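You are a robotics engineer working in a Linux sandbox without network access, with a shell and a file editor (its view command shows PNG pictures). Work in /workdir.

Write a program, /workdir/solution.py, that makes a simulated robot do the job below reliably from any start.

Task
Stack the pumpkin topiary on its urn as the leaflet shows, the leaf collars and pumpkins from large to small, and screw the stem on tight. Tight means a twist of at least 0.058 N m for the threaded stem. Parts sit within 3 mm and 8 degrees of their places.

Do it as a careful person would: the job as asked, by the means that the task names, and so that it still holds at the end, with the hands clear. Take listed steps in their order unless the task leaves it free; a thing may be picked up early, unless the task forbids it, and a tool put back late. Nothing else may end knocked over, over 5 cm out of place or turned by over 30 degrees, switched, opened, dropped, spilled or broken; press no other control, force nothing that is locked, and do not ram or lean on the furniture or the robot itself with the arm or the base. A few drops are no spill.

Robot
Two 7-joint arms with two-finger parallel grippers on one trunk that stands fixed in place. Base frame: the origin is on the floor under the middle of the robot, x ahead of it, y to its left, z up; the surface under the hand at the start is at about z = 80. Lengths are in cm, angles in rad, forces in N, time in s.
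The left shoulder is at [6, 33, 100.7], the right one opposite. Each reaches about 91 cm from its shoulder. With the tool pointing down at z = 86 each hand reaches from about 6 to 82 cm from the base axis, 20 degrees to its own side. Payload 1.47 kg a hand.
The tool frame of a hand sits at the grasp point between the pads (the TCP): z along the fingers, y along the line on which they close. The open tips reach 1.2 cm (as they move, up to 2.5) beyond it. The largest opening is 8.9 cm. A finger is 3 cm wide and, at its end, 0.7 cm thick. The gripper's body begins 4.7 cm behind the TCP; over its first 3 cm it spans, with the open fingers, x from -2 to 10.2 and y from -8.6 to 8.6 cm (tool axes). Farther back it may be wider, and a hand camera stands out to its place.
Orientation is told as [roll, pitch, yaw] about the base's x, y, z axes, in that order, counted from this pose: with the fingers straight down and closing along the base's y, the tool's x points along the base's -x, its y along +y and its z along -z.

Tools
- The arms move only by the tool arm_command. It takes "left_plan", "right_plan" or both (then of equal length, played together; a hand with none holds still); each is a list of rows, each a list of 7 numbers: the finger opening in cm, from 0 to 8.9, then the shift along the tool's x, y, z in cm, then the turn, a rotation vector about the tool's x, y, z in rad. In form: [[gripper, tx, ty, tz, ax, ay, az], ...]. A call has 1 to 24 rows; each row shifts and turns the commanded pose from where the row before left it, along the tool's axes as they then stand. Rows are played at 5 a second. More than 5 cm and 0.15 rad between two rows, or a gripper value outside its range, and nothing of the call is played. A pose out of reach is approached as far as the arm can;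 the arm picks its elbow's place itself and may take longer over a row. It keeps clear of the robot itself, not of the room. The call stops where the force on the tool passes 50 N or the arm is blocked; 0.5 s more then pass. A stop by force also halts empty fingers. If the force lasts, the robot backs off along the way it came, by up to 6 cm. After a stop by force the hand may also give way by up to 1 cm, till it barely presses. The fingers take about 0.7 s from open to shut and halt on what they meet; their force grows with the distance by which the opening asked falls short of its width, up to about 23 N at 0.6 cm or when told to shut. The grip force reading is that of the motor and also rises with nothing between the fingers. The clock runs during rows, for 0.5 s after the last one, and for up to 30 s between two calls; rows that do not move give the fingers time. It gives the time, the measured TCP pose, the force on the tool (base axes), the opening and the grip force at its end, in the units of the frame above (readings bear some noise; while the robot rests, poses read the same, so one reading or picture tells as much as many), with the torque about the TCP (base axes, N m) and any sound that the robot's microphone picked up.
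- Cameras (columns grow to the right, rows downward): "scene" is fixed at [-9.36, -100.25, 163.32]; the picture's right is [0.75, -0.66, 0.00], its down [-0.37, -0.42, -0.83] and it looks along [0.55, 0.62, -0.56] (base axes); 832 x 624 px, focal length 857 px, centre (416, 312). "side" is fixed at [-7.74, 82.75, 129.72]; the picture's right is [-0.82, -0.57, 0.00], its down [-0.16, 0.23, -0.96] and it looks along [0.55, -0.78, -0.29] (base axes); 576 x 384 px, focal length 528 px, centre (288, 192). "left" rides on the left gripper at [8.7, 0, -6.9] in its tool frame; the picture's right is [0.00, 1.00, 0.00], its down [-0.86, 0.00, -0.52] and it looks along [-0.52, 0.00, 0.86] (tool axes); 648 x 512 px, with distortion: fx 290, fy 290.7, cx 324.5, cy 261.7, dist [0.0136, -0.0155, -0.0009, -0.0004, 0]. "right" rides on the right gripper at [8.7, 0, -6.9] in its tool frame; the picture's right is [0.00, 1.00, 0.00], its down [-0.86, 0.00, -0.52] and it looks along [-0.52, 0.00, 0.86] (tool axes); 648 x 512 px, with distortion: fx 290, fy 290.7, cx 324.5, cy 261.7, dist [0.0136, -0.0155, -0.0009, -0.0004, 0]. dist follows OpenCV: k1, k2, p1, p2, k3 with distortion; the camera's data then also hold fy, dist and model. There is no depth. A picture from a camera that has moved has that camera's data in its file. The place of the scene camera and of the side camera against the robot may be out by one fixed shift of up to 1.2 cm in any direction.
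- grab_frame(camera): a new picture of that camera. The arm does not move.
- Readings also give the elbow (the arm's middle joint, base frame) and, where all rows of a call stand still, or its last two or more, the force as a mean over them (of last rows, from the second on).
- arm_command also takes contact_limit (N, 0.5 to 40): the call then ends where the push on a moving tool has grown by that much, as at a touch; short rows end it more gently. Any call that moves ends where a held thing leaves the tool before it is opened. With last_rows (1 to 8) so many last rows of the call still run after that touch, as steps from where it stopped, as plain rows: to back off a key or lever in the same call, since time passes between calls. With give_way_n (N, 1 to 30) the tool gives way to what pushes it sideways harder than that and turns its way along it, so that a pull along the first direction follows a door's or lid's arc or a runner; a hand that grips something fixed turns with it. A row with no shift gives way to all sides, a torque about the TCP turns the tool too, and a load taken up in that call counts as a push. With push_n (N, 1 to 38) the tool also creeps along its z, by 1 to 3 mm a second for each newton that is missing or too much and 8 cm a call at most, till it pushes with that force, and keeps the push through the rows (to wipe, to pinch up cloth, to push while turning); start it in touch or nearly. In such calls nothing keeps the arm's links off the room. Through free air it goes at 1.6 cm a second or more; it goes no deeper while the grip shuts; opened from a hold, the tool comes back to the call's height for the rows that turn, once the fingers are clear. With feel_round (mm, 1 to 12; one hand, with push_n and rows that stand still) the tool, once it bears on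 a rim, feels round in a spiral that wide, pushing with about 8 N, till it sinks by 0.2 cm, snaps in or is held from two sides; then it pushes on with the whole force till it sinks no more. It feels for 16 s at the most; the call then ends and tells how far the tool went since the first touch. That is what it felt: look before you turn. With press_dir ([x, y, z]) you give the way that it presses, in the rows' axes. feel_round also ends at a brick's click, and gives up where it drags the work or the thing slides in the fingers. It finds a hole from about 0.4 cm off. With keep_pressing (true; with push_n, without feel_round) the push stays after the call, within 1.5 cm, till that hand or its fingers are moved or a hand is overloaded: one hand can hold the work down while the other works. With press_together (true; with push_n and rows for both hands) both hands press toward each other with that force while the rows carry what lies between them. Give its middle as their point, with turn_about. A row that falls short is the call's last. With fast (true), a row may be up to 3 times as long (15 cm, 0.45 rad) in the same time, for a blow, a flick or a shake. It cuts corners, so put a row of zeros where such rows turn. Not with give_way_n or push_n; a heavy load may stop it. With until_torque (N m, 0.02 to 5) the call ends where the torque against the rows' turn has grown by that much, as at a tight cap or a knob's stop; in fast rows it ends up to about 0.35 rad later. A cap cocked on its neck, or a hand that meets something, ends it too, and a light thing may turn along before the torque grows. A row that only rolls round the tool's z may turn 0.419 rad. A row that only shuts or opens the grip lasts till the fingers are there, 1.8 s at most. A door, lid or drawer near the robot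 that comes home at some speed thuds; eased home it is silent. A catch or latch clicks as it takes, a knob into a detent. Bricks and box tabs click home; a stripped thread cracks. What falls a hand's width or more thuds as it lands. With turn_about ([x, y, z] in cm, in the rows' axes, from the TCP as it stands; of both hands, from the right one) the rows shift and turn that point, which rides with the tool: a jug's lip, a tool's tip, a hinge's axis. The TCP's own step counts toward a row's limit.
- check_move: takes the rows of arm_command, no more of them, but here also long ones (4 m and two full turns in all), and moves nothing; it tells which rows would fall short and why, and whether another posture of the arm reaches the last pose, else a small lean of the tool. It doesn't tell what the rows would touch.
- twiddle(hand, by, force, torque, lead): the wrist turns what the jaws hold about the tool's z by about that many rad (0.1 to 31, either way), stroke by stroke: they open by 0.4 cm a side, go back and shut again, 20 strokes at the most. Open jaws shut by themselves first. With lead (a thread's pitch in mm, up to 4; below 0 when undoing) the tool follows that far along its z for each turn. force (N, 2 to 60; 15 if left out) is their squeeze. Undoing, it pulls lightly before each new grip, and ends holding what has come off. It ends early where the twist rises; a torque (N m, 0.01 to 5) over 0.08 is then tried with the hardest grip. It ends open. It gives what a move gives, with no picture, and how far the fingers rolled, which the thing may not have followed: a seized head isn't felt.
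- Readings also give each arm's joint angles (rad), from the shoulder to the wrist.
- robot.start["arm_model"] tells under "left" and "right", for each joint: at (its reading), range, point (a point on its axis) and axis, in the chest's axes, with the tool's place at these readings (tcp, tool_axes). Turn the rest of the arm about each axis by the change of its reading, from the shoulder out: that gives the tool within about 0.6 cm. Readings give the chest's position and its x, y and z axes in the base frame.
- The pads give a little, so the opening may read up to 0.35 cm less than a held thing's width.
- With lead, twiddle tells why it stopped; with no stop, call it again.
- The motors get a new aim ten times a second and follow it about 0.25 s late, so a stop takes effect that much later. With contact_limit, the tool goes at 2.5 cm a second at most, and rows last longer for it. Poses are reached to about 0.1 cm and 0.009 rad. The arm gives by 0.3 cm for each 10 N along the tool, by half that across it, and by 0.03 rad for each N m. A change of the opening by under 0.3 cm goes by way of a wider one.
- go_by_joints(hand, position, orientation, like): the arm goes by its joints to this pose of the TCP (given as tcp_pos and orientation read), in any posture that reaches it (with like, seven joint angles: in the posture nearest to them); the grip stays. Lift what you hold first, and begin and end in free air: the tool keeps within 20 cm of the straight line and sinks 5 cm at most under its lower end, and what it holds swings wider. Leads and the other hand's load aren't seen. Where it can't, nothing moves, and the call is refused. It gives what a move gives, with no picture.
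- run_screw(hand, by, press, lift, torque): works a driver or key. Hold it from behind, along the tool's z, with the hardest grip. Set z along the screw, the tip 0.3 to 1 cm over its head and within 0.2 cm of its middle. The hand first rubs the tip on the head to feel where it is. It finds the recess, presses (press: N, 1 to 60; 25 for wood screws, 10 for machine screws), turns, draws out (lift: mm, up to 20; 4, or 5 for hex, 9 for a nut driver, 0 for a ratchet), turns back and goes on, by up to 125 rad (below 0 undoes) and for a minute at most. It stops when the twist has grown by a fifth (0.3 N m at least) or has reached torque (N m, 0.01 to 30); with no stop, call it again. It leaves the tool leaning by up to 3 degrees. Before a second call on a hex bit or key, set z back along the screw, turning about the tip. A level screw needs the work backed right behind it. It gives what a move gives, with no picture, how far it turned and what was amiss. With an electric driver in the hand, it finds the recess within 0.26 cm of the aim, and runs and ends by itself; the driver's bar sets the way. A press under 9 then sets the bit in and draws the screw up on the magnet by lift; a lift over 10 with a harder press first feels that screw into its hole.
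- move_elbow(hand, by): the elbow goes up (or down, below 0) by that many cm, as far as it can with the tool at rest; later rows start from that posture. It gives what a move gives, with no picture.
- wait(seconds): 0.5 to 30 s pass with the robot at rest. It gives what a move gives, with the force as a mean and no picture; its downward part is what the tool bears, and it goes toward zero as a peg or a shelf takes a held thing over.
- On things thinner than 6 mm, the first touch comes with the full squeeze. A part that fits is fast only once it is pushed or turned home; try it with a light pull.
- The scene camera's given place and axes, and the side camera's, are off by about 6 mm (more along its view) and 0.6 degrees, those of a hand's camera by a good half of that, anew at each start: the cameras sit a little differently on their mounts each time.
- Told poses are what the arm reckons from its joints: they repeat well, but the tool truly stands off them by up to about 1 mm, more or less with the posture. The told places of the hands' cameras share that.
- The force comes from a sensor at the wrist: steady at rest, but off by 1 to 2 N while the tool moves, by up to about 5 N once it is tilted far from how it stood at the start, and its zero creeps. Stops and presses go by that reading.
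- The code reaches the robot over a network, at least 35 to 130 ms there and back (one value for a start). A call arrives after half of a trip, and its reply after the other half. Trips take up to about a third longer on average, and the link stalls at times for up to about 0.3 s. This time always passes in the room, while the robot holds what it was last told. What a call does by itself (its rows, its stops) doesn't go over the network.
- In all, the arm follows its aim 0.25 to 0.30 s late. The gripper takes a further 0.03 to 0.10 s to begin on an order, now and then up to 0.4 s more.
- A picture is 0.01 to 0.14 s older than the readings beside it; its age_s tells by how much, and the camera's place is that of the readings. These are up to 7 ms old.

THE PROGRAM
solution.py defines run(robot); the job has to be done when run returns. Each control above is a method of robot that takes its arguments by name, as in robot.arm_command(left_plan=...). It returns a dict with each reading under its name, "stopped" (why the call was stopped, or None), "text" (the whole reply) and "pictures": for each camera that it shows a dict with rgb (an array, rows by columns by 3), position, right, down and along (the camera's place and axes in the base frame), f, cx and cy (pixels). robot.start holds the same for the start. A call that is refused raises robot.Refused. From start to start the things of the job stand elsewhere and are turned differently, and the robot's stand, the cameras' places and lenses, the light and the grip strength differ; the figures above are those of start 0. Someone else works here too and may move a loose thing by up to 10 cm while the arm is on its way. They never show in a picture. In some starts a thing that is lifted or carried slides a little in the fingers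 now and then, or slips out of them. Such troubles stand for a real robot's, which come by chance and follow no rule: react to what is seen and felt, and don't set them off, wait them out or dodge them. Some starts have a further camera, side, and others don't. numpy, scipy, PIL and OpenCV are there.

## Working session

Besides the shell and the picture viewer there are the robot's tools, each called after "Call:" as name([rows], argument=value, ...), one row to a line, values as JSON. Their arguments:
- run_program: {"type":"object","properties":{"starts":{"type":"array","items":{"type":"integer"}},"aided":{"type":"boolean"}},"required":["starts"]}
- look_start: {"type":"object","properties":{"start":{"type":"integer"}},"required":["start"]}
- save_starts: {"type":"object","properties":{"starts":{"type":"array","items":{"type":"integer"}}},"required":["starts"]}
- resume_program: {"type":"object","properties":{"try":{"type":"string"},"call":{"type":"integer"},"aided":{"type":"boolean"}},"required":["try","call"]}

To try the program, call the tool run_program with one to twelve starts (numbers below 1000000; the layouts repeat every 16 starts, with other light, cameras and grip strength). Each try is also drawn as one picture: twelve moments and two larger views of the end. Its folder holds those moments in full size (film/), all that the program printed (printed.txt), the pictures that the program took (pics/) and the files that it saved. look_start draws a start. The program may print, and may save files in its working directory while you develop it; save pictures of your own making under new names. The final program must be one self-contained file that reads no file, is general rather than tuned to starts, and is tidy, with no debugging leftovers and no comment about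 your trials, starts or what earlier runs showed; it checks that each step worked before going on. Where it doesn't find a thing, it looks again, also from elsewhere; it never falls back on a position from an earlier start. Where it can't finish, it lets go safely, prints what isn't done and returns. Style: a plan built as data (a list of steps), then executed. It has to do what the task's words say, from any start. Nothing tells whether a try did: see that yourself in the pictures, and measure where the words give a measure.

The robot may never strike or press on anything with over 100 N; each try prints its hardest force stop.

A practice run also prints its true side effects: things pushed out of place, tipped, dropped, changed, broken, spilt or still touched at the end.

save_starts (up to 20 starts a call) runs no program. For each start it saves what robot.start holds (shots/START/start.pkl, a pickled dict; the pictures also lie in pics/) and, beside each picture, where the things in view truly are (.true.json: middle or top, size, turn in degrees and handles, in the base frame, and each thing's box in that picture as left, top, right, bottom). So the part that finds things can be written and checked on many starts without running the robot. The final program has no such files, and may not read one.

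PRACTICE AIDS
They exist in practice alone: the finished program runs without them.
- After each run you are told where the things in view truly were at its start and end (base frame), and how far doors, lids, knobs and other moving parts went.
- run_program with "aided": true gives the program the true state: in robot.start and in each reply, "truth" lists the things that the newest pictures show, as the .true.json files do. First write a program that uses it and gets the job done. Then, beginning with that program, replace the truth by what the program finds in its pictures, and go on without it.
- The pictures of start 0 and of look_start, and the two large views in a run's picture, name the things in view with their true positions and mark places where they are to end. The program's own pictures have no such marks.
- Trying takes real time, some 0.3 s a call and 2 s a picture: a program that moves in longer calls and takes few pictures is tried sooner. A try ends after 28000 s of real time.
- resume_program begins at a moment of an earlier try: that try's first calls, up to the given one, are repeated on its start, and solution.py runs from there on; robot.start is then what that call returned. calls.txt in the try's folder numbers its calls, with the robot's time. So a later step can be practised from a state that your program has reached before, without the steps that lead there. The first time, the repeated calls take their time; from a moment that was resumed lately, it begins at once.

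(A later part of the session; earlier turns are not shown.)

Call:
run_program(starts=[220], aided=true)

```text
start 220: the program ran to its end; ended at 1052 s after 617 calls; force stops 0; side effects: none; picture: runs/056_start220/film.png
truly, at the start (base frame, cm): topiary urn middle [67.5, 1.9, 91.5], turned 79.0 degrees; leaf collar middle [71.2, -40.2, 81.3], turned -81.0 degrees; large topiary pumpkin middle [54.3, 27.8, 83.1], turned -178.0 degrees; leaf collar middle [49.1, -20.6, 81.1], turned -9.0 degrees; middle-sized topiary pumpkin middle [49.8, -2.1, 81.9], turned -38.0 degrees; leaf collar middle [51.6, -39.9, 81.4], turned -55.0 degrees; small topiary pumpkin middle [60.2, 14.3, 82.5], turned -157.0 degrees; threaded stem middle [58.1, -7.1, 81.7], turned 145.0 degrees; mini pumpkin middle [56.7, 43.0, 83.6], turned 118.0 degrees; topiary pumpkin board middle [61.1, 22.6, 80.4], turned -96.0 degrees; mini pumpkin middle [63.0, 44.5, 83.6], turned -5.0 degrees; wooden crate middle [60.0, 51.0, 85.5], turned 0.0 degrees; tall foam gourd middle [62.0, 51.7, 87.5], turned -76.0 degrees; topiary collar board middle [62.6, -26.8, 80.4], turned -89.0 degrees
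truly, at the end (base frame, cm): topiary urn middle [67.6, 2.0, 91.5], turned 77.0 degrees; leaf collar middle [67.7, 2.0, 86.8], turned 17.0 degrees; large topiary pumpkin middle [67.5, 2.0, 89.8], turned 136.0 degrees; leaf collar middle [67.5, 2.0, 92.8], turned -86.0 degrees; middle-sized topiary pumpkin middle [67.5, 2.0, 95.5], turned -41.0 degrees; leaf collar middle [67.5, 2.0, 98.2], turned -70.0 degrees; small topiary pumpkin middle [67.5, 2.0, 100.6], turned -160.0 degrees; threaded stem middle [67.6, 2.0, 103.9], turned -104.0 degrees
truly, parts that move: lantern door turns from 0 (shut) to 120 (open) degrees: 0 at the start, 0 to 0 on the way, 0 at the end; middle bench drawer slides from 0 (shut) to 360 (open) mm: 0 at the start, 0 to 0 on the way, 0 at the end; left bench drawer slides from 0 (shut) to 360 (open) mm: 0 at the start, 0 to 0 on the way, 0 at the end; right bench drawer slides from 0 (shut) to 360 (open) mm: 0 at the start, 0 to 0 on the way, 0 at the end
The topiary is stacked and its stem is tight.
sim time 1051.7 calls 617 pics 93 cpu 51
```

```bash
cd /workdir && d=$(ls -d runs/*_start220 | tail -1); echo $d; sed -n '/== stem begins/,$p' $d/debug.txt | grep -v "carry\|measured\|shows" | cut -c1-230
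```

```text
runs/056_start220
== stem begins after call 415
  threading_grasp right lean 0.5 cost 2.2+3.7 to [ 67.57  -1.21 109.59] 1.9s
    #434 HELD stem true-thought [ 0.04 -0.02  0.01] in tool [-0.05  0.    0.02] tilt 0 gap 1.59; urn true-thought [-0.07  0.  ]
    #441 HELD stem true-thought [-0.06 -0.03 -0.01] in tool [ 0.03  0.06 -0.01] tilt 0 gap 1.59; urn true-thought [-0.07  0.  ]
    #444 thread arm_command  stop=stopped in row 8 (right hand): LIMIT was asked; the commande z=106.29 F=[-1.3 -2.  -0.3] Tz=0.02 gap=1.59 []
    #447 swing 1 60 0.1 False  z 106.29 gap 1.59 urn [67.5, 1.9] y78 stem z 104.5 rel 236 strokes 0 F [-0.8 -2.4 -1.4] T [ 0.11 -0.02  0.06]
    #468 swing 6 60 0.1 True in row 11 z 106.13 gap 1.57 urn [67.5, 1.9] y78 stem z 104.4 rel 174 strokes 5 F [ 0.2 -1.2 -0.8] T [0.21 0.03 0.08]
    #473 swing 7 60 0.14 False  z 106.08 gap 1.59 urn [67.6, 2.0] y78 stem z 104.4 rel 235 strokes 6 F [-2.8 -2.7  8.3] T [ 0.24 -0.15  0.1 ]
    #519 swing 18 60 0.1 True in row 11 z 105.91 gap 1.57 urn [67.6, 2.0] y77 stem z 104.2 rel 175 strokes 17 F [ 0.3 -0.7 -1.1] T [ 0.16 -0.03  0.04]
    #524 swing 19 60 0.14 False  z 105.97 gap 1.57 urn [67.6, 2.0] y77 stem z 104.2 rel 235 strokes 18 F [-2.7 -1.4  8.7] T [ 0.24 -0.03  0.09]
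    #590 swing 35 60 0.1 False  z 105.74 gap 1.57 urn [67.6, 2.0] y77 stem z 103.9 rel 118 strokes 34 F [ 0.2 -0.2 -1.2] T [ 0.26 -0.03  0.08]
    #595 swing 36 60 0.1 True in row 11 z 105.72 gap 1.57 urn [67.6, 2.0] y77 stem z 103.9 rel 163 strokes 35 F [-0.7 -0.7 -1. ] T [ 0.15 -0.1   0.04]
    #600 swing 37 60 0.14 True in row 7  z 105.64 gap 1.59 urn [67.6, 2.0] y77 stem z 103.9 rel 181 strokes 36 F [-0.4 -1.1 -0.7] T [0.26 0.17 0.02]
The topiary is stacked and its stem is tight.
sim time 1051.7 calls 617 pics 93 cpu 51
```

```bash
cd /workdir && ls dev/src && cat dev/mk.sh dev/ex.sh && cat dev/src/80_job.py
```

```text
10_geom.py
15_parts.py
20_arm.py
30_space.py
35_view.py
40_hand.py
50_calib.py
55_colour.py
60_survey.py
70_fit.py
75_grip.py
80_job.py
#!/bin/bash
cd /workdir; dev/build.sh; if [ "$1" = final ]; then cp dev/core.py solution.py; else cat dev/core.py dev/hook.py > solution.py; fi; python3 -c "import solution"
#!/bin/bash
# usage: ex.sh run part [expfile]
cd /workdir; dev/mk.sh; cat ${3:-dev/exp.py} >> solution.py; echo "\"/workdir/runs/$1/state_$2.pkl\"" > dev/resume.json; grep "== $2 begins" runs/$1/debug.txt
# ---------------------------------------------------------------- the job

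SURVEY_Z = 112.0
SURVEY_STOPS = {"right": ((50, -48, 0.3), (62, -40, 0.2), (50, -28, 0.1), (62, -18, 0.0), (50, -8, 0.0)),
                "left": ((50, 22, -0.6), (62, 12, -0.5), (50, 4, -0.3), (68, -2, -0.3))}
FRINGE_STOPS = {"right": ((36, -14, 0.0), (36, -34, 0.2), (36, -54, 0.3), (54, -64, -0.2)),
                "left": ((36, 6, 0.0), (36, 26, -0.4), (54, 38, 0.0), (74, 14, -0.3))}
SEARCHES = ((SURVEY_STOPS, 0), (FRINGE_STOPS, 0), (SURVEY_STOPS, 6), (FRINGE_STOPS, 4))
LEAST_LIKENESS = {"urn": 0.4, "collar": 0.35, "pumpkin": 0.35, "stem": 0.14}
LEAST_FIT = {"urn": 0.3, "collar": 0.6, "pumpkin": 0.4, "stem": 0.58}
THREAD_DEPTH = 0.6
THREAD_STROKES = 36
SEATING_TWIST = 0.1
FIRM_TWIST = 0.14
STEADYING_PRESS = 8
ATTEMPTS = 10


class Job(Rig):
    """The steps of the plan."""

    def __init__(self, robot):
        super().__init__(robot)
        self.stacked, self.eased, self.missed, self.close_up = [], [], None, []
        self.strokes, self.tight = 0, False

    @property
    def loose(self):
        taken = self.stacked + [hand.part for hand in self.hands.values()]
        return [part for part in (URN, *STACK) if part not in taken]

    @property
    def free_hands(self):
        return [hand for hand in self.hands.values() if hand.part is None]

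    def take_over(self, route):
        """Clears the other arm away and goes to the beginning of a route."""
        route.hand.other.park()
        route.hand.enter(route)

    def views_along(self, hand, stops, spread):
        """Pictures from high above the stops, each (x, y, yaw), scattered by this spread."""
        hand.other.park()
        hand.grip(WIDE_OPEN)
        views = []
        for stop in stops:
            x, y, yaw = stop + self.random.uniform(-1, 1, 3) * (spread, spread, spread / 15)
            turns = np.array([0, -0.3, 0.3, -0.6, 0.6])
            ways = [[Pose(np.array([x, y, SURVEY_Z]), tool_axes(yaw + by, 0))] for by in turns]
            route = hand.best_way(ways, WIDE_OPEN, 2 * np.abs(turns))
            if route:
                hand.enter(route)
                views.append(hand.look())
        return views

    def calibrate(self, hand, views):
        """Learns where the hand's camera sits and how it shows colours. Gives the views with that applied."""
        for _ in range(4):
            hand.mount = find_mount(views) or find_mount(views[-2:])
            hand.board_tone = find_board_tone(views)
            if hand.mount and hand.board_tone is not None:
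                return [View(view.picture, hand.mount, hand.board_tone) for view in views]
            views = views + self.views_along(hand, [(56, -8 + 10 * hand.side, -0.4 * hand.side)] * 2, 6)
        raise Trouble(f"the {hand.name} camera could not be calibrated")

    def overview(self, stops, spread):
        views = []
        for hand in self.free_hands:
            taken = self.views_along(hand, stops[hand.name], spread)
            views += taken if hand.mount else self.calibrate(hand, taken)
        return views

    def notice(self, views, parts):
        """Notes where these things show in the views, if not where they were thought to be. Gives those that show."""
        seen = []
        for part, ((score, place), *_) in spot(views, parts, 1).items():
            if score > LEAST_LIKENESS[part.kind]:
                seen.append(part)
                if part not in self.space.poses or norm((self.space.poses[part].p - place)[:2]) > 1.5:
                    self.space.poses[part] = Pose(place, np.eye(3))
        return seen

    def survey(self):
        """Finds the urn, the parts and whatever is in the way."""
        views = []
        for stops, spread in SEARCHES:
            views += self.overview(stops, spread)
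            missing = set(self.loose) - set(self.notice(views, self.loose))
            if not missing:
                self.space.set_room(*map_room(views, {part: pose.p for part, pose in self.space.poses.items()}))
                return
        raise Trouble("not found: " + ", ".join(sorted(part.name for part in missing)))

    def close_views(self, part, place):
        """Three pictures of a place from close by, or none if no hand gets there."""
        route = cheapest(looking_route(hand, part, place) for hand in self.free_hands)
        if route is None:
            return []
        hand = route.hand
        hand.grip(WIDE_OPEN)
        self.take_over(route)
        views = [hand.look()]
        for pose in route.poses[1:]:
            hand.go(pose, contact_limit=15)
            views.append(hand.look())
        return views

    def inspect(self, part, place):
        """Measures a thing at a place, or near by if it shows there. Gives its pose or None."""
        for _ in range(2):
            views = self.close_views(part, place)
            if not views:
                break
            pose, fit = measure(views, part, place)
            if fit > LEAST_FIT[part.kind] and (part is URN or self.has_room(part, pose.p)):
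                if norm((pose.p - place)[:2]) < 2.5:
                    self.close_up = views
                    return pose
                place = pose.p
            else:
                score, place = spot(views, [part], 1)[part][0]
                if score < LEAST_LIKENESS[part.kind] or not self.has_room(part, place):
                    break
            self.space.poses[part] = Pose(place, np.eye(3))
        return None

    def has_room(self, part, place):
        """Whether a part could be at this place, and not some other thing that is known."""
        return self.space.gaps(place[None], 0.0, (part,), floor=False)[0] > 0.3

    def likely_places(self, part):
        """Where a thing was last seen, and then the places that look like it in a search all over."""
        if part in self.space.poses:
            yield self.space.poses[part].p
        for stops, spread in SEARCHES:
            views = self.overview(stops, spread)
            if stops is SURVEY_STOPS:
                self.notice(views, self.loose)
            for score, place in spot(views, [part])[part]:
                if score > 0.6 * LEAST_LIKENESS[part.kind] and self.has_room(part, place):
                    yield place

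    def locate(self, part):
        """Finds a thing and measures it."""
        for place in self.likely_places(part):
            pose = self.inspect(part, place)
            if pose:
                self.set_pose(part, pose)
                return pose
        raise DeadEnd(f"the {part.name} was not found")

    def set_pose(self, part, pose):
        self.space.poses[part] = pose
        if part is URN:
            self.space.poses.update({other: seat_of(other, pose) for other in self.stacked})

    def ease_off(self, part, pose, felt):
        """Draws a fabric leaf out from under a collar, which would otherwise catch it and take it along."""
        gaps = norm((felt - pose.p)[:2]) - HUB_RADIUS - 2 * FINGER_TIP - 0.3 + np.linspace(0, 5, 15)
        route = cheapest(parting_route(hand, part, pose, felt, gaps) for hand in self.free_hands)
        if route is None:
            return
        hand, (_, first, *rest) = route.hand, route.poses
        hand.grip(gaps[0])
        self.take_over(route)
        if shows_at([hand.look()], part, pose):
            self.eased.append(part)
            hand.go(first.shifted(0.6 * UP), shift=1.0, contact_limit=4)
            hand.move(first.shifted(-0.5 * UP), shift=0.15, contact_limit=2)
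            rows = rows_along([first] * 4 + rest, [gaps[0]] * 2 + list(gaps))
            hand.play(rows, push_n=4, press_dir=(first.R.T @ -UP).tolist())
            hand.asked_gap = gaps[-1]
            hand.go(hand.pose.shifted(UP), shift=0.2)
            hand.go(hand.pose.shifted(BACK_OFF * UP))

    def get_ready(self, part):
        """Finds a part and sees to it that nothing clings to it. Gives its pose."""
        for _ in range(3):
            pose = self.locate(part)
            felt = felt_under(self.close_up, part, pose) if part.kind == "collar" and part not in self.eased else None
            if felt is None:
                return pose
            self.ease_off(part, pose, felt)
        return self.locate(part)

    def take(self, part, grasp):
        hand, (away, near, at) = grasp.take.hand, grasp.take.poses
        hand.grip(opening_for(part))
        self.take_over(grasp.take)
        if not shows_at([hand.look()], part, self.space.poses[part]) and self.missed is not part:
            self.missed = part
            raise Trouble(f"the {part.name} is no longer there")
        self.missed = None
        hand.go(near, shift=1.0, contact_limit=6)
        if hand.move(at, shift=0.4, contact_limit=5) and norm(hand.pose.p - at.p) > 0.35:
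            raise Trouble(f"the fingers met something at the {part.name}")
        hand.grip(0)
        hand.part, hand.held = part, hand.pose.inverse() @ grasp.pose
        hand.held.p[1] = (at.inverse() @ grasp.pose).p[1]
        hand.check_grip()
        del self.space.poses[part]
        hand.go(at.shifted(1.6 * UP), shift=0.2)
        hand.go(away, shift=2.0)
        hand.check_grip()

    def let_go(self, hand, back):
        self.space.poses[hand.part] = hand.pose @ hand.held
        hand.grip(opening_for(hand.part) - 0.6)
        hand.part = None
        hand.go(hand.pose.backed(back), shift=2.0)

    def set_down(self, route):
        hand, at = route.hand, route.poses[-1]
        self.take_over(route)
        hand.check_grip()
        if not hand.move(at.shifted(0.7 * UP), shift=1.0, contact_limit=5):
            hand.move(at.shifted(-0.5 * UP), shift=0.15, contact_limit=3)
        self.let_go(hand, BACK_OFF)

    def approach_rod(self, hand, lean):
        """Brings the held part next to the rod and makes sure that the urn is where it was. Gives the tool's axes."""
        for _ in range(3):
            urn, route = self.space.poses[URN], rod_route(hand, hand.part, lean)
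            if route is None:
                raise Trouble(f"the {hand.name} arm can't bring the {hand.part.name} to the rod")
            self.take_over(route)
            hand.check_grip()
            view = hand.look()
            if shows_at([view], URN, urn):
                return route.poses[1].R
            seen, fit = measure([view], URN, urn.p)
            if fit <= LEAST_FIT["urn"]:
                self.locate(URN)
            elif norm(seen.p - urn.p) > 0.3:
                self.set_pose(URN, seen)
            else:
                return route.poses[1].R
        raise Trouble("the urn does not show where it was measured")

    def thread(self, hand, axes):
        """Lowers the held part onto the tip of the rod, feeling for the hole if it stops on the tip."""
        part, urn = hand.part, self.space.poses[URN]
        entered = over_rod(part, urn, -0.2 if part is STEM else -1.0).p[2]

        def tool_for(gap):
            return Pose(over_rod(part, urn, gap).p - axes @ hand.held.p, axes)
        hand.go(tool_for(2.2))
        if not hand.move(tool_for(0.7), shift=0.5, contact_limit=4):
            hand.move(tool_for(-1.5), shift=0.2, contact_limit=3)
        if hand.holds and height_held(hand) > entered:
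            touched = hand.pose
            hand.play([[0] * 7] * 3, push_n=3, feel_round=5, press_dir=(axes.T @ -UP).tolist())
            if hand.pose.p[2] > touched.p[2] - 0.15:
                hand.move(touched, shift=0.2)
        hand.check_grip()
        if height_held(hand) > entered + 0.25:
            raise Trouble(f"the {part.name} did not go onto the rod")

    def slide_down(self, hand):
        """Takes the held part down the rod until it rests on what is below."""
        seat = seat_of(hand.part, self.space.poses[URN]).p[2]
        for above, shift, limit in ((0.8, 1.0, 8), (-0.6, 0.3, 4)):
            if hand.holds and height_held(hand) > seat + above:
                hand.move(hand.pose.shifted((seat + above - height_held(hand)) * UP), shift=shift, contact_limit=limit)
        self.let_go(hand, BACK_OFF)

    def screw_on(self, hand, depth=THREAD_DEPTH):
        """Turns the stem a flat at a time, swinging the tool round the rod and following it down by this depth.
        Near the thread's end the hand presses the urn to the table, so that it doesn't roll along. The stem is tight
        when the wrist has felt it seat and then, in or after a firm stroke, feels it hold again."""
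        start, stops, last_stroke = hand.pose, [False], max(self.strokes, THREAD_STROKES) + 3
        try:
            while not (stops[-1] and any(stops[-3:-1])):
                rest = STROKE + turn_vector(hand.pose.R @ start.R.T)[2]
                if rest < 0.3:
                    rest, self.strokes = STROKE, self.strokes + 1
                    if self.strokes > last_stroke:
                        raise Trouble("the stem does not get tight")
                    hand.go(start.shifted(-min(self.strokes / THREAD_STROKES, 1) * depth * UP))
                hand.grip(0)
                hand.check_grip()
                press = STEADYING_PRESS if stops[-1] or self.strokes >= THREAD_STROKES - 1 else 0
                stops.append(hand.swing(rest, FIRM_TWIST if stops[-1] else SEATING_TWIST, press))
                hand.grip(STEM.grip_width + 1.2)
                if press and not stops[-1]:
                    hand.end_press(press)
        finally:
            self.let_go(hand, 4)
        if self.strokes < 0.8 * THREAD_STROKES:
            raise Trouble("the stem jams before it is home")
        self.tight = True

    def screw_further(self):
        """Takes hold of the stem where it sits on the rod and turns it on."""
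        urn = self.locate(URN)
        route = cheapest(rod_route(hand, STEM, lean) for hand in self.free_hands for lean in THREADING_LEANS["stem"])
        if route is None:
            raise Trouble("no hand gets to the stem")
        hand, (_, over, near, at, *_) = route.hand, route.poses
        hand.grip(opening_for(STEM))
        self.take_over(route)
        hand.go(over, contact_limit=6)
        hand.go(near, contact_limit=6)
        hand.go(at, shift=0.4, contact_limit=4)
        hand.part, hand.held = STEM, at.inverse() @ seat_of(STEM, urn)
        self.screw_on(hand, depth=0)

    def make_tight(self):
        """Goes on screwing if the stem was not yet felt to be tight."""
        for _ in range(4):
            try:
                if not self.tight:
                    self.recover()
                    self.screw_further()
                return
            except Trouble as trouble:
                print(f"Trouble with the stem: {trouble}")
        raise Trouble("the stem could not be made tight")

    def sits(self, part):
        """Looks at the topiary from above: measures the urn anew, and tells whether the part is in its place."""
        urn = self.space.poses[URN]
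        views = self.close_views(URN, urn.p)
        if not views:
            raise Trouble("no hand can look at the urn")
        pose, fit = measure(views, URN, urn.p)
        if fit > LEAST_FIT["urn"] and norm(pose.p - urn.p) > 0.15:
            urn = pose
        if shows_at(views, part, seat_of(part, urn)):
            self.stacked.append(part)
        self.set_pose(URN, urn)
        return part in self.stacked

    def recover(self):
        """After trouble: frees the hands, and stands what they still hold on the table."""
        for hand in self.hands.values():
            if hand.part and not hand.holds:
                self.space.poses.setdefault(hand.part, Pose(np.array([*hand.pose.p[:2], TABLE_Z + 2]), np.eye(3)))
                hand.part = None
            if hand.part:
                urn = self.space.poses[URN]
                at_rod = norm(((hand.pose @ hand.held).p - urn.p)[:2]) < 2
                rise = over_rod(hand.part, urn, 2).p[2] - height_held(hand) if at_rod else 2
                hand.move(hand.pose.shifted(rise * UP), shift=1.0, contact_limit=10)
                route = setting_route(hand, hand.part, -math.atan2(hand.held.axis[0], -hand.held.axis[2]))
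                if route is None:
                    raise Trouble(f"no free spot for the {hand.part.name}")
                self.set_down(route)
            else:
                hand.grip(max(hand.gap + 1.5, hand.asked_gap))
                if hand.clearance(hand.q[None])[0] < 2:
                    hand.move(hand.pose.backed(4), shift=1.0, contact_limit=10)

    def stand_aside(self, part, pose):
        """Stands a part upright on a free spot, or at least lays it there. Tells whether there was a way to do that."""
        grasp = moving_grasp(self.hands.values(), part, pose) or turning_grasp(self.hands.values(), part, pose)
        if grasp:
            self.take(part, grasp)
            self.set_down(grasp.put)
        return bool(grasp)

    def sweep(self, part, pose):
        """Pushes a part a little way into the open. Tells whether there was a way to do that."""
        route = cheapest(sweeping_route(hand, part, pose) for hand in self.free_hands)
        if route:
            hand, (_, behind, ahead, _) = route.hand, route.poses
            hand.grip(0)
            self.take_over(route)
            if not hand.move(behind, shift=0.5, contact_limit=3):
                hand.move(ahead, shift=0.4, contact_limit=4)
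                self.space.poses[part] = pose.shifted(0.8 * (hand.pose.p - behind.p))
            hand.go(hand.pose.shifted(BACK_OFF * UP))
        return bool(route)

    def neighbours(self, part):
        """The loose parts close to this one, the nearest first."""
        poses = self.space.poses
        gaps = {other: norm(poses[other].p - poses[part].p) - other.radius - part.radius
                for other in self.loose if other in poses and other not in (URN, part)}
        return sorted((other for other in gaps if gaps[other] < 3), key=gaps.get)

    def pick_up(self, part):
        """Takes a part so that it can go on the rod. One that lies badly for that is first stood on a free spot.
        If it is hemmed in, a neighbour is moved away, or else it is pushed into the open."""
        for _ in range(5):
            pose = self.get_ready(part)
            grasp = threading_grasp(self.hands.values(), part, pose)
            if grasp:
                self.take(part, grasp)
                return grasp
            if not (self.stand_aside(part, pose)
                    or any(self.stand_aside(other, self.get_ready(other)) for other in self.neighbours(part))
                    or self.sweep(part, pose)):
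                break
        raise Trouble(f"there is no good way to take the {part.name}")

    def fit_on(self, part, fasten):
        """Puts a part on the rod and fastens it there, until the pictures show it in its place."""
        may_sit = False
        for _ in range(ATTEMPTS):
            try:
                self.recover()
                if may_sit and self.sits(part):
                    return
                may_sit = False
                grasp = self.pick_up(part)
                hand = grasp.take.hand
                axes = self.approach_rod(hand, grasp.lean)
                may_sit = True
                self.thread(hand, axes)
                fasten(self, hand)
            except DeadEnd:
                raise
            except Trouble as trouble:
                print(f"Trouble with the {part.name}: {trouble}")
                may_sit = may_sit and not any(hand.holds for hand in self.hands.values())
        raise Trouble(f"the {part.name} could not be fitted")

    def withdraw(self):
        self.recover()
        for hand in self.hands.values():
            hand.park()

    def unload(self):
        """Lowers what a hand holds straight down, and lets go of it once it rests on something."""
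        for hand in self.hands.values():
            if hand.holds and hand.move(hand.pose.shifted((TABLE_Z - height_held(hand)) * UP), 0.5, contact_limit=3):
                self.let_go(hand, BACK_OFF)

    def give_up(self):
        """Puts down what the hands hold and takes them away, as far as that can be done."""
        for way_out in (self.withdraw, self.unload):
            try:
                way_out()
                return
            except Trouble as trouble:
                print(f"Trouble with letting go: {trouble}")


def height_held(hand):
    return (hand.pose @ hand.held).p[2]


PLAN = [
    ("find the things", Job.survey),
    ("measure the urn", Job.locate, URN),
    *((f"stack the {part.name}", Job.fit_on, part, Job.slide_down) for part in STACK[:-1]),
    ("screw the stem on", Job.fit_on, STEM, Job.screw_on),
    ("make sure that the stem is tight", Job.make_tight),
    ("take the hands away", Job.withdraw),
]


def run(robot):
    job = Job(robot)
    for number, (_, step, *arguments) in enumerate(PLAN):
        try:
            step(job, *arguments)
        except Exception as trouble:
            print(f"Stopped: {trouble}. Not done: " + "; ".join(title for title, *_ in PLAN[number:]))
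            job.give_up()
            return
    print("The topiary is stacked and its stem is tight.")
```

```bash
cd /workdir; wc -l dev/src/*
```

```text
  122 dev/src/10_geom.py
   31 dev/src/15_parts.py
  123 dev/src/20_arm.py
   84 dev/src/30_space.py
   82 dev/src/35_view.py
  269 dev/src/40_hand.py
   51 dev/src/50_calib.py
   58 dev/src/55_colour.py
  103 dev/src/60_survey.py
  233 dev/src/70_fit.py
  207 dev/src/75_grip.py
  463 dev/src/80_job.py
 1826 total
```

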